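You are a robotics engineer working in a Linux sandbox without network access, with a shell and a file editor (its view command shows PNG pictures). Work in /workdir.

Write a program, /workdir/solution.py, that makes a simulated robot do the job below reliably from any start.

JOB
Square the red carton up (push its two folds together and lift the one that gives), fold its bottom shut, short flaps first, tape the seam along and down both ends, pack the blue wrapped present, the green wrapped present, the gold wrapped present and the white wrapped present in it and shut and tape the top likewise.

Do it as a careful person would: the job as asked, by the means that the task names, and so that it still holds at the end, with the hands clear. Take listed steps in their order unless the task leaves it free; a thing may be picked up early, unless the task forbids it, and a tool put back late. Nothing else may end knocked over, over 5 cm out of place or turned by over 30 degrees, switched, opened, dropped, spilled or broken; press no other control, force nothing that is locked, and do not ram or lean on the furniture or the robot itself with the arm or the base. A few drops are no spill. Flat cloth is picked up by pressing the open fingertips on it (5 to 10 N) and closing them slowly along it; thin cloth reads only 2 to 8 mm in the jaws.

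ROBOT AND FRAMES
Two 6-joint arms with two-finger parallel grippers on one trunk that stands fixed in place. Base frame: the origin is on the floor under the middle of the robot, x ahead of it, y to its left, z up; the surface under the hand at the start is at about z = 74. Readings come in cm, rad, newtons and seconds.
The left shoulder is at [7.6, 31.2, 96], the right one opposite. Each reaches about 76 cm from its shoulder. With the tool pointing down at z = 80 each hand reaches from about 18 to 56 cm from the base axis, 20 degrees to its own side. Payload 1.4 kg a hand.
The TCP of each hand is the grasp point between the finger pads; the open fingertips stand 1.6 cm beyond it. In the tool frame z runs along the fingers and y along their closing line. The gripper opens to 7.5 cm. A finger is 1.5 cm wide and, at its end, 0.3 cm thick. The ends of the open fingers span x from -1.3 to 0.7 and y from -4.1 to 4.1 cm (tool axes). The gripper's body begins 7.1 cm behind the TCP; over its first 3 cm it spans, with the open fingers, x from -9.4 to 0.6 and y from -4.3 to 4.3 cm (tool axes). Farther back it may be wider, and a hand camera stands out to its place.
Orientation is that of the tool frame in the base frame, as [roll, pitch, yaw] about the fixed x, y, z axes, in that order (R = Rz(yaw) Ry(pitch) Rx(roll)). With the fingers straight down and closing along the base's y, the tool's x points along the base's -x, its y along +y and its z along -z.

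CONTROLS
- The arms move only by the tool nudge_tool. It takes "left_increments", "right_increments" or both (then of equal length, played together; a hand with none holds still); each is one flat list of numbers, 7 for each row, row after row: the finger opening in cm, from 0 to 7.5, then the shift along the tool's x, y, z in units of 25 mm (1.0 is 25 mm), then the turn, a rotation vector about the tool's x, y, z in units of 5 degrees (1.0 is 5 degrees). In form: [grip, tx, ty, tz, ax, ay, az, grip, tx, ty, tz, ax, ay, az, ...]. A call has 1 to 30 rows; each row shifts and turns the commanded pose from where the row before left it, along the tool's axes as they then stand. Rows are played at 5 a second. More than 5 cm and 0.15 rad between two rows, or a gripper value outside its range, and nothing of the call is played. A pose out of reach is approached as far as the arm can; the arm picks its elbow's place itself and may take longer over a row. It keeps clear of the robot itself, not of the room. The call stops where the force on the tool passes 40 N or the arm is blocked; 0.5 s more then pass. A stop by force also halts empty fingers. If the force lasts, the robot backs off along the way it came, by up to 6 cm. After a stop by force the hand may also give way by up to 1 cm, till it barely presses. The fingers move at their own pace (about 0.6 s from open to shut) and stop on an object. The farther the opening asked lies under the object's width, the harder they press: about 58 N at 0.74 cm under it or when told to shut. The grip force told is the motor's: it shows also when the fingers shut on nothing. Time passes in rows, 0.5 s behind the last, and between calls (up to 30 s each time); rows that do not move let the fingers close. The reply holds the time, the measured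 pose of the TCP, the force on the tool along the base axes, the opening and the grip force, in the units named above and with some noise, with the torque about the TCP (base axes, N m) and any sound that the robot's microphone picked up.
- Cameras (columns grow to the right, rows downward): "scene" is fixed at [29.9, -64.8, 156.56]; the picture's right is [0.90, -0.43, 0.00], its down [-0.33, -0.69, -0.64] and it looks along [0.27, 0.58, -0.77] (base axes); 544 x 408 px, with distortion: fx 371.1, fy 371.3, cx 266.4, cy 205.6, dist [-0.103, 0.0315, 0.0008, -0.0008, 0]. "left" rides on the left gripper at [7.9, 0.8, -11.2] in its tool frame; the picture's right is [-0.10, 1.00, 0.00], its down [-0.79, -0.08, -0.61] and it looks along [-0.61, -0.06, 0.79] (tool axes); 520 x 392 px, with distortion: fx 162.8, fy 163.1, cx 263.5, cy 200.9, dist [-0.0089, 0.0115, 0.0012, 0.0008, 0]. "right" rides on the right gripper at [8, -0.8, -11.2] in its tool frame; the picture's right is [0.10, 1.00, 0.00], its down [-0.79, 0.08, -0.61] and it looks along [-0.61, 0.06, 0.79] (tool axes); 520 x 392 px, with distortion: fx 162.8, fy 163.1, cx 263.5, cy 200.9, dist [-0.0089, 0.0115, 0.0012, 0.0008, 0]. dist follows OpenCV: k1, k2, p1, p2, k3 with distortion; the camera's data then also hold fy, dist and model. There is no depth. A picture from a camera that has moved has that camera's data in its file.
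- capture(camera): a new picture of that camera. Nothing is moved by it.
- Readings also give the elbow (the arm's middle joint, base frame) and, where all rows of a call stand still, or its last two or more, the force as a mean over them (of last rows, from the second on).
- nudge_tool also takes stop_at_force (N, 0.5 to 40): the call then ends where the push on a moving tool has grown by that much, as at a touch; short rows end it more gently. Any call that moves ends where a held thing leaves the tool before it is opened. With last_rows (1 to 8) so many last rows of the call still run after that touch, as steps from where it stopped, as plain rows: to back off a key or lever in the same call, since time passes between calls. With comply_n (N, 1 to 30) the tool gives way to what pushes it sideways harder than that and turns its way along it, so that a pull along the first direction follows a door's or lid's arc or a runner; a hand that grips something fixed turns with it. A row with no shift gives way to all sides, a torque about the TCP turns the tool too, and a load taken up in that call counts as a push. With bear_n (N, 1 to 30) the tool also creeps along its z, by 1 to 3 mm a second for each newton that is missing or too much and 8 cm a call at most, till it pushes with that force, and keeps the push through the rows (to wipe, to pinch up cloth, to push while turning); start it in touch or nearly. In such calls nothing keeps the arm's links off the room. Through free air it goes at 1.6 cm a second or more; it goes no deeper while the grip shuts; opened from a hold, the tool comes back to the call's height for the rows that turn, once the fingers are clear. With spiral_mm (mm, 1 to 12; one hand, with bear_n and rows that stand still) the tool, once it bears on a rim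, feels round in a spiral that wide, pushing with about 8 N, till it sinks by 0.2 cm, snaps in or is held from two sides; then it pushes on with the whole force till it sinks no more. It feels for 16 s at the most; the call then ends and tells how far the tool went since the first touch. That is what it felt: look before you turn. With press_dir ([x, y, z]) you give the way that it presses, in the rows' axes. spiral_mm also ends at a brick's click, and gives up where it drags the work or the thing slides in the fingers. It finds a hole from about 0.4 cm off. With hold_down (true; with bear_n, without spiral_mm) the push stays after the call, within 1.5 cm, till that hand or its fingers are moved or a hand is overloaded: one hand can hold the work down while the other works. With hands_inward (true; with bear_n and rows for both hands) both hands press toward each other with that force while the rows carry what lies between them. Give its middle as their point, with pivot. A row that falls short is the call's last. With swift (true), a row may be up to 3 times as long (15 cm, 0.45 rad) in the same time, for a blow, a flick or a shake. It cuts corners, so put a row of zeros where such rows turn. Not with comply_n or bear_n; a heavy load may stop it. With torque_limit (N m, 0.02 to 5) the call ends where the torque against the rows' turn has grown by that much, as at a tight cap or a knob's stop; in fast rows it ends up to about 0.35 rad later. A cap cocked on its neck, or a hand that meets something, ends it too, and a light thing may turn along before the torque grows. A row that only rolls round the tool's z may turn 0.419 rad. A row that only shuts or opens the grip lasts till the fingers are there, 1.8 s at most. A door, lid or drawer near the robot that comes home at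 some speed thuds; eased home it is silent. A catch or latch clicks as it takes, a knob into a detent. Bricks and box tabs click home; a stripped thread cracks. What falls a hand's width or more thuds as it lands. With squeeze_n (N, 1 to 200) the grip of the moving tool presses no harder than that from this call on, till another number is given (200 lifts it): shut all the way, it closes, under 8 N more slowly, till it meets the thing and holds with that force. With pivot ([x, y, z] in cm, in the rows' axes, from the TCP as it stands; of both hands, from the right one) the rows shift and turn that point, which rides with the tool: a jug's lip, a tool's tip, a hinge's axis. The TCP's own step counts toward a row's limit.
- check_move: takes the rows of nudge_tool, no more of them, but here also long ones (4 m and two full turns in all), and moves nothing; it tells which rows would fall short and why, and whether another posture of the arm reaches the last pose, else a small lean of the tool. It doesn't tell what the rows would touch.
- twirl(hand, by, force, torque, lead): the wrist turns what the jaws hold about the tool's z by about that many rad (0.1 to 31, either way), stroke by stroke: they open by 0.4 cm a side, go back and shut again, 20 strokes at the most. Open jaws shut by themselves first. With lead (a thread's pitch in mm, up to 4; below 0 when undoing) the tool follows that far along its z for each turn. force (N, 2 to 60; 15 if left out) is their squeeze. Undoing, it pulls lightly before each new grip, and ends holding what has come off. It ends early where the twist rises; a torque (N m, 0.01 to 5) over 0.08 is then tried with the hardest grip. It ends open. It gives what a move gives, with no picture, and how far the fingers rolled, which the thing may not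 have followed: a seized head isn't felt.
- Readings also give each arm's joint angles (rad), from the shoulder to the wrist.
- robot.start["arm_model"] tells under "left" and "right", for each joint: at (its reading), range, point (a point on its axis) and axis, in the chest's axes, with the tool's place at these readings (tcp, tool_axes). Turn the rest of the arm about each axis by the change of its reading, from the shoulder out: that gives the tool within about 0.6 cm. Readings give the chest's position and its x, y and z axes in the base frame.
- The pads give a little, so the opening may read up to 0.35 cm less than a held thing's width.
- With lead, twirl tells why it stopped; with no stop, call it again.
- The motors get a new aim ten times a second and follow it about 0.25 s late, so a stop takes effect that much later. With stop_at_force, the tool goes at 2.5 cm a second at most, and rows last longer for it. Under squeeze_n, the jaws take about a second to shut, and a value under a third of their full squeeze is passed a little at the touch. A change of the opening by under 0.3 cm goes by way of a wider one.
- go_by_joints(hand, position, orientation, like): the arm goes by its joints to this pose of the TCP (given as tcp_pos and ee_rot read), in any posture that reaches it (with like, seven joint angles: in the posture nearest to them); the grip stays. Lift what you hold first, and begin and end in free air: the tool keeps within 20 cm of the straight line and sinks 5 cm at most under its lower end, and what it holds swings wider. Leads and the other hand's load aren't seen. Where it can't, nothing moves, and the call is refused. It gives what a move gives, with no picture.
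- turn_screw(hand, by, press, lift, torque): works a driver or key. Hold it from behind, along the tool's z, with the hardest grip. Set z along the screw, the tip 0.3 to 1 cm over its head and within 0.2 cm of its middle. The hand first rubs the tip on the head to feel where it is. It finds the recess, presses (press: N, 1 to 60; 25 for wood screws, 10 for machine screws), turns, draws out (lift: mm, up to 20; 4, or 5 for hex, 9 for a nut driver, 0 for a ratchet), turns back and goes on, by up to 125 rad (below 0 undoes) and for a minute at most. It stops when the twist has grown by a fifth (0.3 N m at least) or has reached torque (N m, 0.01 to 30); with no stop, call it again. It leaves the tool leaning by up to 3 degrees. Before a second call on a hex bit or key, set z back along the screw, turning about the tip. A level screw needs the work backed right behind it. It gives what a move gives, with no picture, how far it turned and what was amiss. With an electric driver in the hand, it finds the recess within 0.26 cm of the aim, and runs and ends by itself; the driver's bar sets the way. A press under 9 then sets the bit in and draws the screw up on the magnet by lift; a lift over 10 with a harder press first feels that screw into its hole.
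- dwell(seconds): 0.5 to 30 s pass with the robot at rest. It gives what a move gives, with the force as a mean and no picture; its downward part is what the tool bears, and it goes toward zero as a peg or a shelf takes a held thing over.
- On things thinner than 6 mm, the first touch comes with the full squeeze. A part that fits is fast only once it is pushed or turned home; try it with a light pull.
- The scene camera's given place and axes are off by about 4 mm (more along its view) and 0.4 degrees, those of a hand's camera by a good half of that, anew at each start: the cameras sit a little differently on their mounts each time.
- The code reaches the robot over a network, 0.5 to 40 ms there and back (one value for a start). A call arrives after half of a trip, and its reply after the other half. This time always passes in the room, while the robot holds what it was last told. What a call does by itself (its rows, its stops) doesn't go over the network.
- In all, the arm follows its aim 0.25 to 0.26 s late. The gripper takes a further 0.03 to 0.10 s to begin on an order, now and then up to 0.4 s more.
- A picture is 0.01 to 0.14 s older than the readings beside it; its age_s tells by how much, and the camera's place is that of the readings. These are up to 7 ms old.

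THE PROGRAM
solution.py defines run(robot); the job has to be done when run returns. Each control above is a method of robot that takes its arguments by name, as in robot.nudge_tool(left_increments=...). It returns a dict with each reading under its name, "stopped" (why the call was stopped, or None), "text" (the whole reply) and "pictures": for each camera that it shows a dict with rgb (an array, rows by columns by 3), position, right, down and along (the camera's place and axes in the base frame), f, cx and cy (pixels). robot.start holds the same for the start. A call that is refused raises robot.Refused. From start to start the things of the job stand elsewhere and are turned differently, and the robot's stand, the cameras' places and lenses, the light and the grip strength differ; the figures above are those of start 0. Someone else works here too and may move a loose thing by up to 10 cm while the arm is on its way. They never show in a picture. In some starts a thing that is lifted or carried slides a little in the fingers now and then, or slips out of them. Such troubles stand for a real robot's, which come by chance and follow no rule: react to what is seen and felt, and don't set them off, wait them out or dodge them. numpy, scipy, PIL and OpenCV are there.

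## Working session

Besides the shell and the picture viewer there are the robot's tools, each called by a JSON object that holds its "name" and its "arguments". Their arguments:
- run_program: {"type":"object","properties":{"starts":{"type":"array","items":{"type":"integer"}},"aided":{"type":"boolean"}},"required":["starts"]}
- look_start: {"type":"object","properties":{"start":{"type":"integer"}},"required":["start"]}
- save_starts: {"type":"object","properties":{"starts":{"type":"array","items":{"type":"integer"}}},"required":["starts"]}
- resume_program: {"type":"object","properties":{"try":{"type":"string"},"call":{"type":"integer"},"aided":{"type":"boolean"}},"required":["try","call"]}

Start 0 reads:
time_s: 0.0
left_tcp_pos: [25.58, 47.4, 102.31]
left_ee_rot: [3.123, 0.003, -3.138]
left_wrist_force: [-0.6, 0.5, -0.1]
left_wrist_torque: [0.03, -0.01, 0.01]
left_finger_gap: 7.5
left_gripper_force: 0.1
left_joint angles: [-0.621, 0.093, 0.0, 1.557, 1.478, 1.585, -0.616]
left_elbow: [9.61, 32.6, 122.31]
right_tcp_pos: [30.53, -13.41, 100.99]
right_ee_rot: [3.136, -0.004, -3.14]
right_wrist_force: [0.6, -0.1, 0.1]
right_wrist_torque: [0.03, 0.0, 0.02]
right_finger_gap: 7.5
right_gripper_force: 0.1
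right_joint angles: [0.518, 0.243, 0.0, 1.433, 1.466, 1.566, 0.515]
right_elbow: [13.3, -25.91, 121.61]
chest position: [-0.01, 0.01, 95.98]
chest axes: [[1.0, 0.0, 0.0], [0.0, 1.0, 0.0], [0.0, 0.0, 1.0]]
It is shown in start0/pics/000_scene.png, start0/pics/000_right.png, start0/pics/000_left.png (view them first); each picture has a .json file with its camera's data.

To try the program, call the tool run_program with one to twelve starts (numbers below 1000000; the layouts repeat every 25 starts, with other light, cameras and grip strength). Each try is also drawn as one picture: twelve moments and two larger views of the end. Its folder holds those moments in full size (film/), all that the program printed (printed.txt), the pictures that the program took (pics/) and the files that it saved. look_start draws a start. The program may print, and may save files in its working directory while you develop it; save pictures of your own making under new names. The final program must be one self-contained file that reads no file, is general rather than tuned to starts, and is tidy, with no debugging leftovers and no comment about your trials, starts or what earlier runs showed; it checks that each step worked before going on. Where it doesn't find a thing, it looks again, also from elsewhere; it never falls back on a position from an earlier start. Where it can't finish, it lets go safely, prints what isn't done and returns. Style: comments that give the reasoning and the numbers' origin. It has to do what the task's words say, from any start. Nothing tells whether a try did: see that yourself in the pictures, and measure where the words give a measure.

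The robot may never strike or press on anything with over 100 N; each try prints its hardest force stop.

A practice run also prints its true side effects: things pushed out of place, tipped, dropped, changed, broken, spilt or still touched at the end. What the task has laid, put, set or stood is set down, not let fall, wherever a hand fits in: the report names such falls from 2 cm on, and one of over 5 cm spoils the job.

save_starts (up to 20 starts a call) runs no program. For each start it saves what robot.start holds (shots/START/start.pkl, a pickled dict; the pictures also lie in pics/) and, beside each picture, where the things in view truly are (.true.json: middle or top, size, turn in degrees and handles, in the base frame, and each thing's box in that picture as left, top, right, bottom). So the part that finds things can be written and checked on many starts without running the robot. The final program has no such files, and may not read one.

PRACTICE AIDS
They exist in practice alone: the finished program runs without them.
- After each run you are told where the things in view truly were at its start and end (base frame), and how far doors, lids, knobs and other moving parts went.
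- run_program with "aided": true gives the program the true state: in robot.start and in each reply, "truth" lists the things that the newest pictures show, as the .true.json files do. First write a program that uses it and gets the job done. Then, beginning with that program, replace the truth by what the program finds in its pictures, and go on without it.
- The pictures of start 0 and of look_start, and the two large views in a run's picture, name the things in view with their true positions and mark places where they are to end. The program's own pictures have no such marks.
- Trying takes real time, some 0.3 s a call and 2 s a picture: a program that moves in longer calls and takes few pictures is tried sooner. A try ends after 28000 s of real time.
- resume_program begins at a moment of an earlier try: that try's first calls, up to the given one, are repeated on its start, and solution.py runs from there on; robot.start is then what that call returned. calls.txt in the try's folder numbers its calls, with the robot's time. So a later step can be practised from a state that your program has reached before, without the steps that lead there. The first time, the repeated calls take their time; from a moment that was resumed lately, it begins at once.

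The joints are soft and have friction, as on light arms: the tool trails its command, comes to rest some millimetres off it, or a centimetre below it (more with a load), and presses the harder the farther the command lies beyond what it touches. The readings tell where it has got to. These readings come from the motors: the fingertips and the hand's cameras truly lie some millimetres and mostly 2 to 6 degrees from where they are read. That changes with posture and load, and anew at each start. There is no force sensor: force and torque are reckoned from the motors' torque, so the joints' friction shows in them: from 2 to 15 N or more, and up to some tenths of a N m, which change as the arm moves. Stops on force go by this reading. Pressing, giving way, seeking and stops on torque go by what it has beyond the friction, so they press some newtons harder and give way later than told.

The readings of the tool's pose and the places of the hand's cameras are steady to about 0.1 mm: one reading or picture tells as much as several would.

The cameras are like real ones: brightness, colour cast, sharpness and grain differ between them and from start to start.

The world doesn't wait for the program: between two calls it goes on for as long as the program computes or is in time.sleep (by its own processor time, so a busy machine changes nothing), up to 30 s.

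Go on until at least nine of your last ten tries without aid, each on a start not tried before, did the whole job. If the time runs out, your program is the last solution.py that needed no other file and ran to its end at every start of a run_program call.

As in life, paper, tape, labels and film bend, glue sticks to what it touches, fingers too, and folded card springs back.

```bash
cd /workdir; ls -laR . | head -50; cat start0/pics/*.json; nproc; free -g; python3 -V; pip list 2>/dev/null
```

```text
.:
total 16
drwxr-xr-x  4 agent agent 4096 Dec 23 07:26 .
drwxr-xr-x 22 root  root  4096 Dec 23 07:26 ..
drwxr-xr-x  2 agent agent 4096 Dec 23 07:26 pics
drwxr-xr-x  3 agent agent 4096 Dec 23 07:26 start0

./pics:
total 8
drwxr-xr-x 2 agent agent 4096 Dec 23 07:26 .
drwxr-xr-x 4 agent agent 4096 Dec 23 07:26 ..

./start0:
total 12
drwxr-xr-x 3 agent agent 4096 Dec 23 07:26 .
drwxr-xr-x 4 agent agent 4096 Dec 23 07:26 ..
drwxr-xr-x 2 agent agent 4096 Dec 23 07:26 pics

./start0/pics:
total 932
drwxr-xr-x 2 agent agent   4096 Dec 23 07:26 .
drwxr-xr-x 3 agent agent   4096 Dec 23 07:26 ..
-rw-r--r-- 1 agent agent    274 Jan  1  1970 000_left.json
-rw-r--r-- 1 agent agent 317613 Jan  1  1970 000_left.png
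-rw-r--r-- 1 agent agent    275 Jan  1  1970 000_right.json
-rw-r--r-- 1 agent agent 296397 Jan  1  1970 000_right.png
-rw-r--r-- 1 agent agent    273 Jan  1  1970 000_scene.json
-rw-r--r-- 1 agent agent 313682 Jan  1  1970 000_scene.png
{"position": [17.57, 47.98, 113.5], "right": [0.0938, 0.9954, 0.0203], "down": [0.7853, -0.0865, 0.6131], "along": [0.6119, -0.0416, -0.7899], "f": 162.8, "cx": 263.5, "cy": 200.9, "fy": 163.1, "dist": [-0.0089, 0.0115, 0.0012, 0.0008, 0], "model": "radial", "age_s": 0.112}{"position": [22.68, -14.35, 112.25], "right": [-0.0988, 0.9951, 0.0062], "down": [0.7886, 0.0745, 0.6103], "along": [0.6068, 0.0652, -0.7922], "f": 162.8, "cx": 263.5, "cy": 200.9, "fy": 163.1, "dist": [-0.0089, 0.0115, 0.0012, 0.0008, 0], "model": "radial", "age_s": 0.117}{"position": [29.9, -64.8, 156.56], "right": [0.9048, -0.4258, 0.0], "down": [-0.3268, -0.6945, -0.6409], "along": [0.2729, 0.5799, -0.7676], "f": 371.1, "cx": 266.4, "cy": 205.6, "fy": 371.3, "dist": [-0.103, 0.0315, 0.0008, -0.0008, 0], "model": "radial", "age_s": 0.111}2
               total        used        free      shared  buff/cache   available
Mem:               3           0           3           0           0           3
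Swap:              0           0           0
Python 3.13.15
```

View /workdir/start0/pics/000_scene.png

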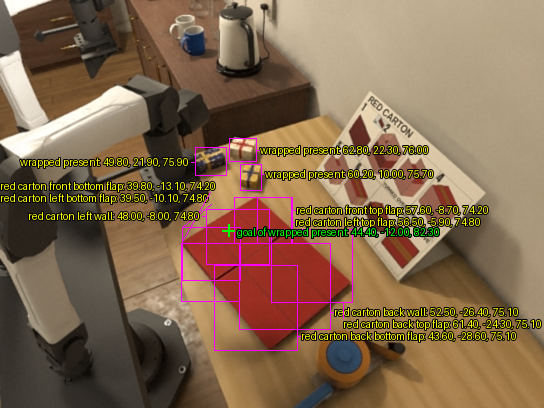

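View /workdir/start0/pics/000_right.png

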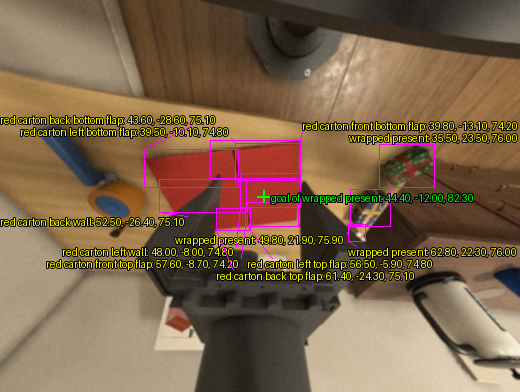

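View /workdir/start0/pics/000_left.png

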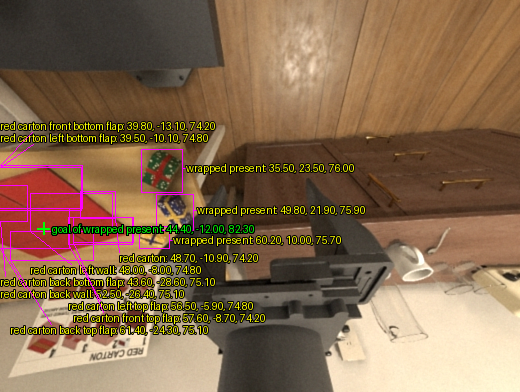

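{"name": "save_starts", "arguments": {"starts": [0,1,2,3,4,5,6,7,8,9,10,11,12,13,14,15,16,17,18,19]}}

```text
shots/0: start.pkl, pics/000_scene.true.json, pics/000_right.true.json, pics/000_left.true.json
shots/1: start.pkl, pics/000_scene.true.json, pics/000_right.true.json, pics/000_left.true.json
shots/2: start.pkl, pics/000_scene.true.json, pics/000_right.true.json, pics/000_left.true.json
shots/3: start.pkl, pics/000_scene.true.json, pics/000_right.true.json, pics/000_left.true.json
shots/4: start.pkl, pics/000_scene.true.json, pics/000_right.true.json, pics/000_left.true.json
shots/5: start.pkl, pics/000_scene.true.json, pics/000_right.true.json, pics/000_left.true.json
shots/6: start.pkl, pics/000_scene.true.json, pics/000_right.true.json, pics/000_left.true.json
shots/7: start.pkl, pics/000_scene.true.json, pics/000_right.true.json, pics/000_left.true.json
shots/8: start.pkl, pics/000_scene.true.json, pics/000_right.true.json, pics/000_left.true.json
shots/9: start.pkl, pics/000_scene.true.json, pics/000_right.true.json, pics/000_left.true.json
shots/10: start.pkl, pics/000_scene.true.json, pics/000_right.true.json, pics/000_left.true.json
shots/11: start.pkl, pics/000_scene.true.json, pics/000_right.true.json, pics/000_left.true.json
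shots/12: start.pkl, pics/000_scene.true.json, pics/000_right.true.json, pics/000_left.true.json
shots/13: start.pkl, pics/000_scene.true.json, pics/000_right.true.json, pics/000_left.true.json
shots/14: start.pkl, pics/000_scene.true.json, pics/000_right.true.json, pics/000_left.true.json
shots/15: start.pkl, pics/000_scene.true.json, pics/000_right.true.json, pics/000_left.true.json
shots/16: start.pkl, pics/000_scene.true.json, pics/000_right.true.json, pics/000_left.true.json
shots/17: start.pkl, pics/000_scene.true.json, pics/000_right.true.json, pics/000_left.true.json
shots/18: start.pkl, pics/000_scene.true.json, pics/000_right.true.json, pics/000_left.true.json
shots/19: start.pkl, pics/000_scene.true.json, pics/000_right.true.json, pics/000_left.true.json
```

{"name": "look_start", "arguments": {"start": 1}}

```text
time_s: 0.0
left_tcp_pos: [29.13, 41.85, 95.32]
left_ee_rot: [3.126, 0.002, -3.138]
left_wrist_force: [0.8, 0.1, 0.0]
left_wrist_torque: [0.02, -0.01, 0.0]
left_finger_gap: 7.5
left_gripper_force: 0.1
left_joint angles: [-0.4, 0.105, 0.0, 1.822, 1.208, 1.585, -0.394]
left_elbow: [10.4, 31.81, 122.3]
right_tcp_pos: [36.35, -30.24, 95.36]
right_ee_rot: [3.136, -0.002, -3.135]
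right_wrist_force: [0.1, 0.4, -0.4]
right_wrist_torque: [0.02, 0.01, -0.01]
right_finger_gap: 7.5
right_gripper_force: 0.1
right_joint angles: [-0.009, 0.293, 0.0, 1.593, 1.257, 1.566, -0.016]
right_elbow: [15.6, -30.11, 121.3]
chest position: [-0.01, 0.0, 96.0]
chest axes: [[1.0, 0.0, 0.0], [0.0, 1.0, 0.0], [0.0, 0.0, 1.0]]
pictures: runs/002_start1/pics/000_scene.png, runs/002_start1/pics/000_right.png, runs/002_start1/pics/000_left.png
```

```bash
cd /workdir; ls . shots/0 shots/0/pics runs runs/*; cat shots/0/pics/000_scene.true.json; python3 -c "
import pickle,pprint
d=pickle.load(open('shots/0/start.pkl','rb'))
for k,v in d.items():
    if k=='pictures':
        for c,p in v.items(): print(c,{a:(b if a!='rgb' else b.shape) for a,b in p.items()})
    else: print(k,':',v)
"
```

```text
.:
pics
runs
shots
start0

runs:
002_start1

runs/002_start1:
pics

shots/0:
pics
start.pkl

shots/0/pics:
000_left.json
000_left.png
000_left.true.json
000_right.json
000_right.png
000_right.true.json
000_scene.json
000_scene.png
000_scene.true.json
{"time_s": 0.0, "things": [{"name": "red carton", "centre": [48.7, -10.9, 74.2], "size": [22.0, 10.1, 0.4], "yaw": -76.0, "tilt": 0, "foot_top_z": [74.0, 74.3]}, {"name": "wrapped present", "centre": [49.8, 21.9, 75.9], "size": [11.5, 5.2, 3.8], "yaw": 5.0, "tilt": 0, "foot_top_z": [74.0, 77.8], "box": [195, 147, 226, 175]}, {"name": "red carton inside", "top": [44.4, -12.0, 82.3], "size": [20.8, 14.8], "yaw": -76.0}, {"name": "wrapped present", "centre": [35.5, 23.5, 76.0], "size": [8.5, 5.5, 4.0], "yaw": 139.0, "tilt": 0, "foot_top_z": [74.0, 78.0]}, {"name": "wrapped present", "centre": [60.2, 10.0, 75.7], "size": [7.0, 5.0, 3.4], "yaw": -127.0, "tilt": 0, "foot_top_z": [74.0, 77.4], "box": [240, 164, 261, 190]}, {"name": "wrapped present",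 "centre": [62.8, 22.3, 76.0], "size": [7.5, 5.4, 4.0], "yaw": -41.0, "tilt": 0, "foot_top_z": [74.0, 78.0], "box": [229, 138, 256, 161]}, {"name": "red carton left bottom flap", "centre": [39.5, -10.1, 74.8], "handles": [[37.0, -13.3, 74.9]], "moves": "turns", "axis": [0.24, -0.97, 0.03], "pivot": [43.4, -9.1, 74.8], "now": 0.0, "shut_open": [90.0, 0.0], "box": [182, 227, 240, 280]}, {"name": "red carton front bottom flap", "centre": [39.8, -13.1, 74.2], "handles": [[35.8, -10.4, 74.2]], "moves": "turns", "axis": [-0.24, 0.97, 0.0], "pivot": [43.8, -12.1, 74.2], "now": 0.0, "shut_open": [90.0, 0.0], "box": [181, 243, 239, 301]}, {"name": "red carton left wall", "centre": [48.0, -8.0, 74.8], "moves": "turns", "axis": [-0.97, -0.24, 0.0], "pivot": [49.9, -15.8, 74.9], "now": 2.0, "shut_open": [90.0, 0.0], "box": [206, 209, 269, 264]}, {"name": "red carton back bottom flap", "centre": [43.6, -28.6, 75.1], "handles": [[41.4, -32.8, 75.1]], "moves": "turns", "axis": [0.24, -0.97, 0.0], "pivot": [47.6, -27.6, 75.1], "now": 0.0, "shut_open": [90.0, 0.0], "box": [214, 265, 297, 350]}, {"name": "red carton back wall", "centre": [52.5, -26.4, 75.1], "moves": "turns", "axis": [-0.97, -0.24, 0.0], "pivot": [55.1, -37.1, 74.9], "now": 178.0, "shut_open": [90.0, 0.0], "box": [239, 243, 330, 329]}, {"name": "red carton left top flap", "centre": [56.5, -5.9, 74.8], "handles": [[59.6, -5.1, 74.8]], "moves": "turns", "axis": [-0.24, 0.97, -0.03], "pivot": [52.5, -6.9, 74.8], "now": 0.0, "shut_open": [90.0, 0.0], "box": [234, 197, 291, 243]}, {"name": "red carton front top flap", "centre": [57.6, -8.7, 74.2], "handles": [[60.7, -8.0, 74.2]], "moves": "turns", "axis": [0.24, -0.97, 0.0], "pivot": [53.6, -9.7, 74.2], "now": 0.0, "shut_open": [90.0, 0.0], "box": [257, 197, 292, 243]}, {"name":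 "red carton back top flap", "centre": [61.4, -24.3, 75.1], "handles": [[64.5, -23.5, 75.1]], "moves": "turns", "axis": [-0.24, 0.97, 0.0], "pivot": [57.4, -25.2, 75.1], "now": 0.0, "shut_open": [90.0, 0.0], "box": [271, 229, 352, 302]}]}stopped : None
text : time_s: 0.0
left_tcp_pos: [25.58, 47.4, 102.31]
left_ee_rot: [3.123, 0.003, -3.138]
left_wrist_force: [-0.6, 0.5, -0.1]
left_wrist_torque: [0.03, -0.01, 0.01]
left_finger_gap: 7.5
left_gripper_force: 0.1
left_joint angles: [-0.621, 0.093, 0.0, 1.557, 1.478, 1.585, -0.616]
left_elbow: [9.61, 32.6, 122.31]
right_tcp_pos: [30.53, -13.41, 100.99]
right_ee_rot: [3.136, -0.004, -3.14]
right_wrist_force: [0.6, -0.1, 0.1]
right_wrist_torque: [0.03, 0.0, 0.02]
right_finger_gap: 7.5
right_gripper_force: 0.1
right_joint angles: [0.518, 0.243, 0.0, 1.433, 1.466, 1.566, 0.515]
right_elbow: [13.3, -25.91, 121.61]
chest position: [-0.01, 0.01, 95.98]
chest axes: [[1.0, 0.0, 0.0], [0.0, 1.0, 0.0], [0.0, 0.0, 1.0]]
time_s : 0.0
left_tcp_pos : [25.58, 47.4, 102.31]
left_ee_rot : [3.123, 0.003, -3.138]
left_wrist_force : [-0.6, 0.5, -0.1]
left_wrist_torque : [0.03, -0.01, 0.01]
left_finger_gap : 7.5
left_gripper_force : 0.1
left_joint angles : [-0.621, 0.093, 0.0, 1.557, 1.478, 1.585, -0.616]
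left_elbow : [9.61, 32.6, 122.31]
right_tcp_pos : [30.53, -13.41, 100.99]
right_ee_rot : [3.136, -0.004, -3.14]
right_wrist_force : [0.6, -0.1, 0.1]
right_wrist_torque : [0.03, 0.0, 0.02]
right_finger_gap : 7.5
right_gripper_force : 0.1
right_joint angles : [0.518, 0.243, 0.0, 1.433, 1.466, 1.566, 0.515]
right_elbow : [13.3, -25.91, 121.61]
chest position : [-0.01, 0.01, 95.98]
chest axes : [[1.0, 0.0, 0.0], [0.0, 1.0, 0.0], [0.0, 0.0, 1.0]]
scene {'position': array([ 29.9 , -64.8 , 156.56]), 'right': array([ 0.9048, -0.4258,  0.    ]), 'down': array([-0.3268, -0.6945, -0.6409]), 'along': array([ 0.2729,  0.5799, -0.7676]), 'f': 371.1, 'cx': 266.4, 'cy': 205.6, 'fy': 371.3, 'dist': array([-0.103 ,  0.0315,  0.0008, -0.0008,  0.    ]), 'model': 'radial', 'age_s': 0.111, 'rgb': (408, 544, 3)}
right {'position': array([ 22.68, -14.35, 112.25]), 'right': array([-0.0988,  0.9951,  0.0062]), 'down': array([0.7886, 0.0745, 0.6103]), 'along': array([ 0.6068,  0.0652, -0.7922]), 'f': 162.8, 'cx': 263.5, 'cy': 200.9, 'fy': 163.1, 'dist': array([-0.0089,  0.0115,  0.0012,  0.0008,  0.    ]), 'model': 'radial', 'age_s': 0.117, 'rgb': (392, 520, 3)}
left {'position': array([ 17.57,  47.98, 113.5 ]), 'right': array([0.0938, 0.9954, 0.0203]), 'down': array([ 0.7853, -0.0865,  0.6131]), 'along': array([ 0.6119, -0.0416, -0.7899]), 'f': 162.8, 'cx': 263.5, 'cy': 200.9, 'fy': 163.1, 'dist': array([-0.0089,  0.0115,  0.0012,  0.0008,  0.    ]), 'model': 'radial', 'age_s': 0.112, 'rgb': (392, 520, 3)}
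arm_model : {'left': {'at': [-0.62099, 0.09215, 0.0, 1.55753, 1.47847, 1.58441, -0.61662], 'range': [[-2.58309, 3.01942], [-1.53589, 2.05949], [0.0, 0.0], [0.03491, 3.05433], [-1.53589, 1.53589], [0.03491, 3.10669], [-2.05949, 2.05949]], 'point': [[6.0, 30.0, -4.09], [7.63, 31.16, 0.0], [7.63, 31.16, 0.0], [9.61, 32.58, 26.29], [29.86, 47.06, 30.34], [33.15, 49.42, 22.99], [29.94, 47.19, 19.41]], 'axis': [[0.0, 0.0, -1.0], [-0.5818, 0.8134, 0.0], [0.0, 0.0, 0.0], [-0.5818, 0.8134, 0.0], [-0.5818, 0.8134, 0.0], [0.8133, 0.5817, 0.0133], [-0.0029, -0.0189, 0.9998]], 'slides': [False, False, False, False, False, False, False], 'tcp': [25.58, 47.41, 6.3], 'tool_axes': [[-1.0, -0.0043, -0.003], [-0.0044, 0.9998, 0.0189], [0.0029, 0.0189, -0.9998]]}, 'right': {'at': [0.51801, 0.2433, 0.0, 1.43274, 1.46555, 1.56504, 0.51574], 'range': [[-2.58309, 3.01942], [-1.53589, 2.05949], [0.0, 0.0], [0.03491, 3.05433], [-1.53589, 1.53589], [0.03491, 3.10669], [-2.05949, 2.05949]], 'point': [[6.0, -30.0, -4.09], [7.74, -29.01, 0.0], [7.74, -29.01, 0.0], [13.26, -25.86, 25.62], [34.98, -13.48, 29.02], [38.41, -11.53, 21.62], [34.97, -13.47, 18.09]], 'axis': [[0.0, 0.0, 1.0], [-0.4952, 0.8688, 0.0], [0.0, 0.0, 0.0], [-0.4952, 0.8688, 0.0], [-0.4952, 0.8688, 0.0], [-0.8688, -0.4952, 0.0], [-0.0028, 0.005, -1.0]], 'slides': [False, False, False, False, False, False, False], 'tcp': [30.53, -13.41, 5.0], 'tool_axes': [[-1.0, -0.0023, 0.0028], [-0.0023, 1.0, 0.005], [-0.0028, 0.005, -1.0]]}}
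```

View /workdir/runs/002_start1/pics/000_scene.png

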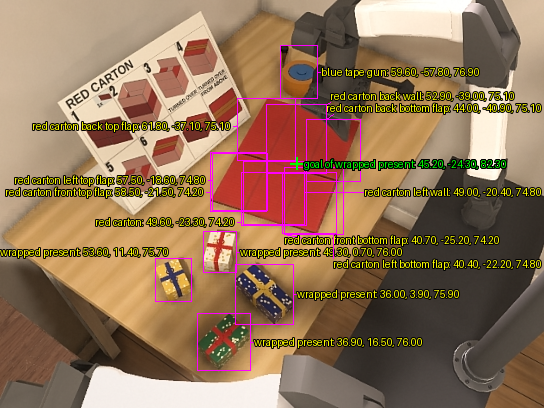

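{"name": "save_starts", "arguments": {"starts": [20,21,22,23,24,25,26,27,28,29,30,31,32,33,34,35,36,37,38,39]}}

```text
shots/20: start.pkl, pics/000_scene.true.json, pics/000_right.true.json, pics/000_left.true.json
shots/21: start.pkl, pics/000_scene.true.json, pics/000_right.true.json, pics/000_left.true.json
shots/22: start.pkl, pics/000_scene.true.json, pics/000_right.true.json, pics/000_left.true.json
shots/23: start.pkl, pics/000_scene.true.json, pics/000_right.true.json, pics/000_left.true.json
shots/24: start.pkl, pics/000_scene.true.json, pics/000_right.true.json, pics/000_left.true.json
shots/25: start.pkl, pics/000_scene.true.json, pics/000_right.true.json, pics/000_left.true.json
shots/26: start.pkl, pics/000_scene.true.json, pics/000_right.true.json, pics/000_left.true.json
shots/27: start.pkl, pics/000_scene.true.json, pics/000_right.true.json, pics/000_left.true.json
shots/28: start.pkl, pics/000_scene.true.json, pics/000_right.true.json, pics/000_left.true.json
shots/29: start.pkl, pics/000_scene.true.json, pics/000_right.true.json, pics/000_left.true.json
shots/30: start.pkl, pics/000_scene.true.json, pics/000_right.true.json, pics/000_left.true.json
shots/31: start.pkl, pics/000_scene.true.json, pics/000_right.true.json, pics/000_left.true.json
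shots/32: start.pkl, pics/000_scene.true.json, pics/000_right.true.json, pics/000_left.true.json
shots/33: start.pkl, pics/000_scene.true.json, pics/000_right.true.json, pics/000_left.true.json
shots/34: start.pkl, pics/000_scene.true.json, pics/000_right.true.json, pics/000_left.true.json
shots/35: start.pkl, pics/000_scene.true.json, pics/000_right.true.json, pics/000_left.true.json
shots/36: start.pkl, pics/000_scene.true.json, pics/000_right.true.json, pics/000_left.true.json
shots/37: start.pkl, pics/000_scene.true.json, pics/000_right.true.json, pics/000_left.true.json
shots/38: start.pkl, pics/000_scene.true.json, pics/000_right.true.json, pics/000_left.true.json
shots/39: start.pkl, pics/000_scene.true.json, pics/000_right.true.json, pics/000_left.true.json
```

```bash
cd /workdir; mkdir -p tools view; cat > tools/mont.py <<'E'
import pickle,sys,numpy as np,cv2
ims=[]
for s in range(25):
    d=pickle.load(open(f'shots/{s}/start.pkl','rb'))
    im=d['pictures']['scene']['rgb'][:,:,::-1].copy()
    print(s,im.shape,d['pictures']['scene']['position'],d['pictures']['scene']['f'])
    im=cv2.resize(im,(544,408))
    cv2.putText(im,str(s),(5,25),0,0.9,(0,255,0),2)
    ims.append(im)
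while len(ims)%9: ims.append(ims[0]*0)
for k in range(0,len(ims),9):
    cv2.imwrite(f'view/m{k//9}.jpg',np.vstack([np.hstack(ims[k+3*i:k+3*i+3]) for i in range(3)]))
E
python3 tools/mont.py
python3 - <<'E'
import json
for s in range(27):
    T={}
    for c in ['scene','left','right']:
        for t in json.load(open(f'/workdir/shots/{s}/pics/000_{c}.true.json'))['things']:
            T[(t['name'],tuple(t.get('centre',t.get('top'))))]=t
    print('--',s)
    for k,t in T.items():
        if 'flap' in k[0] or 'wall' in k[0]: continue
        print('  ',k[0][:14],k[1],t.get('size'),t.get('yaw'),t.get('handles',''))
E
```

```text
0 (408, 544, 3) [ 29.9  -64.8  156.56] 371.1
1 (408, 544, 3) [ 10.72  42.1  167.09] 496.8
2 (408, 544, 3) [ 18.44  67.57 195.48] 503.5
3 (408, 544, 3) [ 25.39 -81.79 150.94] 364.4
4 (408, 544, 3) [ 46.6  -61.27 157.46] 366.1
5 (408, 544, 3) [  1.3   42.72 167.74] 503.5
6 (408, 544, 3) [ 27.8  -70.15 155.56] 396.8
7 (408, 544, 3) [  3.22 -68.56 146.24] 399.8
8 (408, 544, 3) [  3.23 166.6  195.75] 503.5
9 (408, 544, 3) [ 11.97 102.71 155.78] 503.5
10 (408, 544, 3) [ 39.03 -57.08 161.66] 361.6
11 (408, 544, 3) [ 40.67 -69.   151.02] 379.5
12 (408, 544, 3) [ 29.72 -71.07 160.58] 435.5
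13 (408, 544, 3) [ 17.04 -67.74 144.08] 388.7
14 (408, 544, 3) [ 24.5  -65.44 157.83] 405.0
15 (408, 544, 3) [ 49.4  -67.39 152.03] 365.4
16 (408, 544, 3) [ -3.3   38.38 162.05] 503.5
17 (408, 544, 3) [ 30.25 -63.15 161.32] 393.8
18 (408, 544, 3) [  2.59  70.79 197.88] 474.6
19 (408, 544, 3) [ 22.69 -81.74 149.9 ] 398.9
20 (408, 544, 3) [ 15.59  45.79 165.18] 503.5
21 (408, 544, 3) [ 15.71 -59.54 155.06] 372.5
22 (408, 544, 3) [ 30.38 -71.12 155.41] 397.6
23 (408, 544, 3) [-40.07 215.04 228.5 ] 503.5
24 (408, 544, 3) [-15.22 -65.37 136.52] 412.0
-- 0
   red carton (48.7, -10.9, 74.2) [22.0, 10.1, 0.4] -76.0 
   wrapped presen (49.8, 21.9, 75.9) [11.5, 5.2, 3.8] 5.0 
   red carton ins (44.4, -12.0, 82.3) [20.8, 14.8] -76.0 
   wrapped presen (35.5, 23.5, 76.0) [8.5, 5.5, 4.0] 139.0 
   wrapped presen (60.2, 10.0, 75.7) [7.0, 5.0, 3.4] -127.0 
   wrapped presen (62.8, 22.3, 76.0) [7.5, 5.4, 4.0] -41.0 
-- 1
   red carton (49.6, -23.3, 74.2) [22.0, 10.1, 0.4] -78.0 
   wrapped presen (36.0, 3.9, 75.9) [11.5, 5.2, 3.8] -14.0 
   red carton ins (45.2, -24.3, 82.3) [20.8, 14.8] -78.0 
   wrapped presen (36.9, 16.5, 76.0) [8.5, 5.5, 4.0] -100.0 
   wrapped presen (53.6, 11.4, 75.7) [7.0, 5.0, 3.4] 150.0 
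   wrapped presen (49.3, 0.7, 76.0) [7.5, 5.4, 4.0] 114.0 
   kettle switch (63.8, 51.3, 85.8) None None [[63.4, 51.0, 86.2]]
   blue tape gun (59.6, -57.8, 76.9) [30.7, 12.5, 5.8] -5.0 [[50.1, -58.7, 76.9]]
-- 2
   red carton (41.1, -20.9, 74.2) [22.0, 10.1, 0.4] -91.0 
   wrapped presen (37.3, -0.7, 75.9) [11.5, 5.2, 3.8] -33.0 
   red carton ins (36.6, -20.8, 82.3) [20.8, 14.8] -91.0 
   wrapped presen (33.7, 12.0, 76.0) [8.5, 5.5, 4.0] -153.0 
   wrapped presen (50.9, 1.8, 75.7) [7.0, 5.0, 3.4] -153.0 
   wrapped presen (43.7, 12.9, 76.0) [7.5, 5.4, 4.0] 90.0 
   kettle switch (63.8, 46.3, 85.8) None None [[63.4, 46.0, 86.2]]
-- 3
   red carton (48.0, -26.7, 74.2) [22.0, 10.1, 0.4] -70.0 
   wrapped presen (43.3, -3.2, 75.9) [11.5, 5.2, 3.8] -150.0 
   red carton ins (43.8, -28.3, 82.3) [20.8, 14.8] -70.0 
   wrapped presen (38.3, 9.2, 76.0) [8.5, 5.5, 4.0] 70.0 
   wrapped presen (58.7, -3.5, 75.7) [7.0, 5.0, 3.4] 132.0 
   wrapped presen (62.5, 6.4, 76.0) [7.5, 5.4, 4.0] 14.0 
   kettle switch (68.8, 41.3, 85.8) None None [[68.4, 41.0, 86.2]]
   mug (65.5, 65.0, 86.7) [11.6, 7.8, 9.5] -150.0 [[60.9, 62.3, 87.5]]
   kettle (78.5, 43.7, 93.4) [21.9, 15.6, 19.6] -90.0 [[78.5, 34.3, 94.9]]
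-- 4
   red carton (43.0, -10.6, 74.2) [22.0, 10.1, 0.4] -72.0 
   wrapped presen (44.4, 10.9, 75.9) [11.5, 5.2, 3.8] -89.0 
   red carton ins (38.8, -12.0, 82.3) [20.8, 14.8] -72.0 
   wrapped presen (50.4, 22.9, 76.0) [8.5, 5.5, 4.0] -18.0 
   wrapped presen (56.5, 9.6, 75.7) [7.0, 5.0, 3.4] 159.0 
   wrapped presen (63.3, 22.3, 76.0) [7.5, 5.4, 4.0] 132.0 
-- 5
   red carton (45.2, -28.3, 74.2) [22.0, 10.1, 0.4] 13.0 
   wrapped presen (39.5, 0.1, 75.9) [11.5, 5.2, 3.8] 180.0 
   red carton ins (46.2, -32.6, 82.3) [20.8, 14.8] 13.0 
   wrapped presen (41.0, 8.2, 76.0) [8.5, 5.5, 4.0] -7.0 
   wrapped presen (52.5, -2.9, 75.7) [7.0, 5.0, 3.4] -92.0 
   wrapped presen (62.5, 6.4, 76.0) [7.5, 5.4, 4.0] 169.0 
   kettle switch (68.8, 41.3, 85.8) None None [[68.4, 41.0, 86.2]]
-- 6
   wrapped presen (35.7, 4.6, 75.9) [11.5, 5.2, 3.8] 0.0 
   red carton ins (45.3, -12.5, 82.3) [20.8, 14.8] -90.0 
   wrapped presen (62.8, 18.5, 76.0) [8.5, 5.5, 4.0] 109.0 
   wrapped presen (48.6, 3.9, 75.7) [7.0, 5.0, 3.4] 50.0 
   wrapped presen (50.0, 16.1, 76.0) [7.5, 5.4, 4.0] 162.0 
   kettle switch (68.8, 51.3, 85.8) None None [[68.4, 51.0, 86.2]]
-- 7
   red carton (34.7, -17.6, 74.2) [22.0, 10.1, 0.4] -93.0 
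   wrapped presen (35.7, 4.8, 75.9) [11.5, 5.2, 3.8] -113.0 
   red carton ins (30.3, -17.4, 82.3) [20.8, 14.8] -93.0 
   wrapped presen (34.6, 18.2, 76.0) [8.5, 5.5, 4.0] 103.0 
   wrapped presen (47.5, 6.3, 75.7) [7.0, 5.0, 3.4] -84.0 
   wrapped presen (52.3, 15.6, 76.0) [7.5, 5.4, 4.0] 17.0 
-- 8
   wrapped presen (31.5, -6.7, 75.9) [11.5, 5.2, 3.8] -56.0 
   red carton ins (46.5, -16.2, 82.3) [20.8, 14.8] -124.0 
   wrapped presen (42.6, 16.2, 76.0) [8.5, 5.5, 4.0] -1.0 
   wrapped presen (42.7, 6.8, 75.7) [7.0, 5.0, 3.4] 23.0 
   wrapped presen (60.7, 13.5, 76.0) [7.5, 5.4, 4.0] -167.0 
-- 9
   red carton (43.4, -3.9, 74.2) [22.0, 10.1, 0.4] -49.0 
   wrapped presen (36.2, 18.9, 75.9) [11.5, 5.2, 3.8] 5.0 
   red carton ins (40.0, -6.9, 82.3) [20.8, 14.8] -49.0 
   wrapped presen (33.4, 28.3, 76.0) [8.5, 5.5, 4.0] -98.0 
   wrapped presen (54.6, 26.7, 75.7) [7.0, 5.0, 3.4] -165.0 
   wrapped presen (58.3, 16.7, 76.0) [7.5, 5.4, 4.0] -10.0 
   blue tape gun (51.9, -36.0, 76.9) [30.7, 12.5, 5.8] -15.0 [[42.4, -35.3, 76.9]]
-- 10
   red carton (49.2, -10.2, 74.2) [22.0, 10.1, 0.4] -87.0 
   wrapped presen (48.2, 12.7, 75.9) [11.5, 5.2, 3.8] 171.0 
   red carton ins (44.7, -10.4, 82.3) [20.8, 14.8] -88.0 
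   wrapped presen (44.8, 22.0, 76.0) [8.5, 5.5, 4.0] 3.0 
   wrapped presen (64.7, 12.4, 75.7) [7.0, 5.0, 3.4] 130.0 
   wrapped presen (60.0, 24.9, 76.0) [7.5, 5.4, 4.0] 16.0 
-- 11
   red carton (42.9, -13.1, 74.2) [22.0, 10.1, 0.4] -87.0 
   wrapped presen (49.3, 5.9, 75.9) [11.5, 5.2, 3.8] 151.0 
   red carton ins (38.5, -13.3, 82.3) [20.8, 14.8] -87.0 
   wrapped presen (36.0, 5.9, 76.0) [8.5, 5.5, 4.0] 113.0 
   wrapped presen (64.2, 1.6, 75.7) [7.0, 5.0, 3.4] -135.0 
   wrapped presen (57.0, 16.1, 76.0) [7.5, 5.4, 4.0] -164.0 
-- 12
   red carton (36.0, -20.7, 74.2) [22.0, 10.1, 0.4] 33.0 
   wrapped presen (27.4, 4.7, 75.9) [11.5, 5.2, 3.8] -28.0 
   red carton ins (38.4, -24.5, 82.3) [20.8, 14.8] 33.0 
   wrapped presen (27.6, 16.2, 76.0) [8.5, 5.5, 4.0] 33.0 
   wrapped presen (53.2, 11.2, 75.7) [7.0, 5.0, 3.4] -141.0 
   wrapped presen (38.3, 16.3, 76.0) [7.5, 5.4, 4.0] -89.0 
   kettle switch (58.8, 51.3, 85.8) None None [[58.4, 51.0, 86.2]]
-- 13
   wrapped presen (41.9, 3.3, 75.9) [11.5, 5.2, 3.8] -7.0 
   red carton ins (42.3, -13.9, 82.3) [20.8, 14.8] -84.0 
   wrapped presen (38.7, 16.1, 76.0) [8.5, 5.5, 4.0] 124.0 
   wrapped presen (63.2, 6.8, 75.7) [7.0, 5.0, 3.4] -67.0 
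   wrapped presen (53.8, 6.9, 76.0) [7.5, 5.4, 4.0] -3.0 
   kettle switch (68.8, 51.3, 85.8) None None [[68.4, 51.0, 86.2]]
-- 14
   red carton (46.6, -11.7, 74.2) [22.0, 10.1, 0.4] -80.0 
   wrapped presen (51.8, 6.0, 75.9) [11.5, 5.2, 3.8] 13.0 
   red carton ins (42.2, -12.5, 82.3) [20.8, 14.8] -80.0 
   wrapped presen (40.5, 14.1, 76.0) [8.5, 5.5, 4.0] 101.0 
   wrapped presen (65.4, 8.8, 75.7) [7.0, 5.0, 3.4] 51.0 
   wrapped presen (50.2, 15.1, 76.0) [7.5, 5.4, 4.0] 168.0 
-- 15
   red carton (49.1, -12.4, 74.2) [22.0, 10.1, 0.4] -60.0 
   wrapped presen (41.6, 8.8, 75.9) [11.5, 5.2, 3.8] 8.0 
   red carton ins (45.3, -14.6, 82.3) [20.8, 14.8] -60.0 
   wrapped presen (43.8, 22.1, 76.0) [8.5, 5.5, 4.0] -104.0 
   wrapped presen (60.8, 7.9, 75.7) [7.0, 5.0, 3.4] -29.0 
   wrapped presen (55.0, 22.3, 76.0) [7.5, 5.4, 4.0] -38.0 
   kettle switch (68.8, 56.3, 85.8) None None [[68.4, 56.0, 86.2]]
-- 16
   red carton (42.6, -20.2, 74.2) [22.0, 10.1, 0.4] -78.0 
   wrapped presen (54.4, 5.1, 75.9) [11.5, 5.2, 3.8] -161.0 
   red carton ins (38.2, -21.1, 82.3) [20.8, 14.8] -78.0 
   wrapped presen (37.9, 6.1, 76.0) [8.5, 5.5, 4.0] -178.0 
   wrapped presen (51.2, 18.7, 75.7) [7.0, 5.0, 3.4] 105.0 
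   wrapped presen (62.4, 15.8, 76.0) [7.5, 5.4, 4.0] -123.0 
   kettle switch (68.8, 51.3, 85.8) None None [[68.4, 51.0, 86.2]]
-- 17
   wrapped presen (50.5, 9.4, 75.9) [11.5, 5.2, 3.8] 167.0 
   red carton ins (45.6, -16.3, 82.3) [20.8, 14.8] -87.0 
   wrapped presen (38.5, 12.7, 76.0) [8.5, 5.5, 4.0] 81.0 
   wrapped presen (67.4, -5.3, 75.7) [7.0, 5.0, 3.4] 79.0 
   wrapped presen (66.3, 7.3, 76.0) [7.5, 5.4, 4.0] -107.0 
-- 18
   wrapped presen (46.5, 0.2, 75.9) [11.5, 5.2, 3.8] 167.0 
   red carton ins (47.6, -16.6, 82.3) [20.8, 14.8] -89.0 
   wrapped presen (41.8, 10.9, 76.0) [8.5, 5.5, 4.0] 105.0 
   wrapped presen (59.2, 1.1, 75.7) [7.0, 5.0, 3.4] 3.0 
   wrapped presen (59.9, 11.8, 76.0) [7.5, 5.4, 4.0] -140.0 
-- 19
   wrapped presen (31.7, -6.1, 75.9) [11.5, 5.2, 3.8] -2.0 
   red carton ins (44.2, -23.0, 82.3) [20.8, 14.8] -98.0 
   wrapped presen (34.2, 6.6, 76.0) [8.5, 5.5, 4.0] 147.0 
   wrapped presen (53.5, -5.9, 75.7) [7.0, 5.0, 3.4] 152.0 
   wrapped presen (58.6, 4.5, 76.0) [7.5, 5.4, 4.0] 3.0 
-- 20
   red carton (50.0, -25.4, 74.2) [22.0, 10.1, 0.4] -82.0 
   wrapped presen (36.3, -3.8, 75.9) [11.5, 5.2, 3.8] -25.0 
   red carton ins (45.6, -26.0, 82.3) [20.8, 14.8] -82.0 
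   wrapped presen (37.4, 7.4, 76.0) [8.5, 5.5, 4.0] 32.0 
   wrapped presen (48.6, 0.0, 75.7) [7.0, 5.0, 3.4] 151.0 
   wrapped presen (60.1, -0.9, 76.0) [7.5, 5.4, 4.0] -8.0 
   kettle switch (63.8, 41.3, 85.8) None None [[63.4, 41.0, 86.2]]
   mug (60.5, 65.0, 86.7) [11.6, 7.8, 9.5] -150.0 [[55.9, 62.3, 87.5]]
-- 21
   red carton (41.6, -10.3, 74.2) [22.0, 10.1, 0.4] -83.0 
   wrapped presen (34.5, 11.7, 75.9) [11.5, 5.2, 3.8] 43.0 
   red carton ins (37.2, -10.9, 82.3) [20.8, 14.8] -83.0 
   wrapped presen (40.6, 25.3, 76.0) [8.5, 5.5, 4.0] 15.0 
   wrapped presen (54.5, 6.0, 75.7) [7.0, 5.0, 3.4] -2.0 
   wrapped presen (54.7, 18.6, 76.0) [7.5, 5.4, 4.0] 50.0 
-- 22
   red carton (49.8, -12.5, 74.2) [22.0, 10.1, 0.4] -90.0 
   wrapped presen (35.1, 5.3, 75.9) [11.5, 5.2, 3.8] 116.0 
   red carton ins (45.3, -12.5, 82.3) [20.8, 14.8] -90.0 
   wrapped presen (43.5, 18.0, 76.0) [8.5, 5.5, 4.0] 130.0 
   wrapped presen (52.7, 20.1, 75.7) [7.0, 5.0, 3.4] 98.0 
   wrapped presen (62.0, 18.2, 76.0) [7.5, 5.4, 4.0] -156.0 
-- 23
   red carton (43.3, -9.2, 74.2) [22.0, 10.1, 0.4] -83.0 
   wrapped presen (33.8, 10.3, 75.9) [11.5, 5.2, 3.8] -31.0 
   red carton ins (38.9, -9.8, 82.3) [20.8, 14.8] -83.0 
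   wrapped presen (36.4, 21.5, 76.0) [8.5, 5.5, 4.0] -84.0 
   wrapped presen (55.6, 10.6, 75.7) [7.0, 5.0, 3.4] -178.0 
   wrapped presen (47.5, 19.4, 76.0) [7.5, 5.4, 4.0] 54.0 
   carton leaflet (75.8, -12.1, 87.3) [42.0, 19.3, 26.5] -96.0 
-- 24
   red carton (40.3, -21.3, 74.2) [22.0, 10.1, 0.4] -77.0 
   wrapped presen (34.2, -1.0, 75.9) [11.5, 5.2, 3.8] 21.0 
   red carton ins (36.0, -22.3, 82.3) [20.8, 14.8] -77.0 
   wrapped presen (40.0, 11.4, 76.0) [8.5, 5.5, 4.0] 12.0 
   wrapped presen (50.2, 1.0, 75.7) [7.0, 5.0, 3.4] -18.0 
   wrapped presen (59.9, 5.1, 76.0) [7.5, 5.4, 4.0] -115.0 
   kettle switch (63.8, 46.3, 85.8) None None [[63.4, 46.0, 86.2]]
-- 25
   red carton (48.7, -10.9, 74.2) [22.0, 10.1, 0.4] -76.0 
   wrapped presen (49.8, 21.9, 75.9) [11.5, 5.2, 3.8] 5.0 
   red carton ins (44.4, -12.0, 82.3) [20.8, 14.8] -76.0 
   wrapped presen (35.5, 23.5, 76.0) [8.5, 5.5, 4.0] 139.0 
   wrapped presen (60.2, 10.0, 75.7) [7.0, 5.0, 3.4] -127.0 
   wrapped presen (62.8, 22.3, 76.0) [7.5, 5.4, 4.0] -41.0 
-- 26
   red carton (49.6, -23.3, 74.2) [22.0, 10.1, 0.4] -78.0 
   wrapped presen (36.0, 3.9, 75.9) [11.5, 5.2, 3.8] -14.0 
   red carton ins (45.2, -24.3, 82.3) [20.8, 14.8] -78.0 
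   wrapped presen (36.9, 16.5, 76.0) [8.5, 5.5, 4.0] -100.0 
   wrapped presen (53.6, 11.4, 75.7) [7.0, 5.0, 3.4] 150.0 
   wrapped presen (49.3, 0.7, 76.0) [7.5, 5.4, 4.0] 114.0 
   kettle switch (63.8, 51.3, 85.8) None None [[63.4, 51.0, 86.2]]
```

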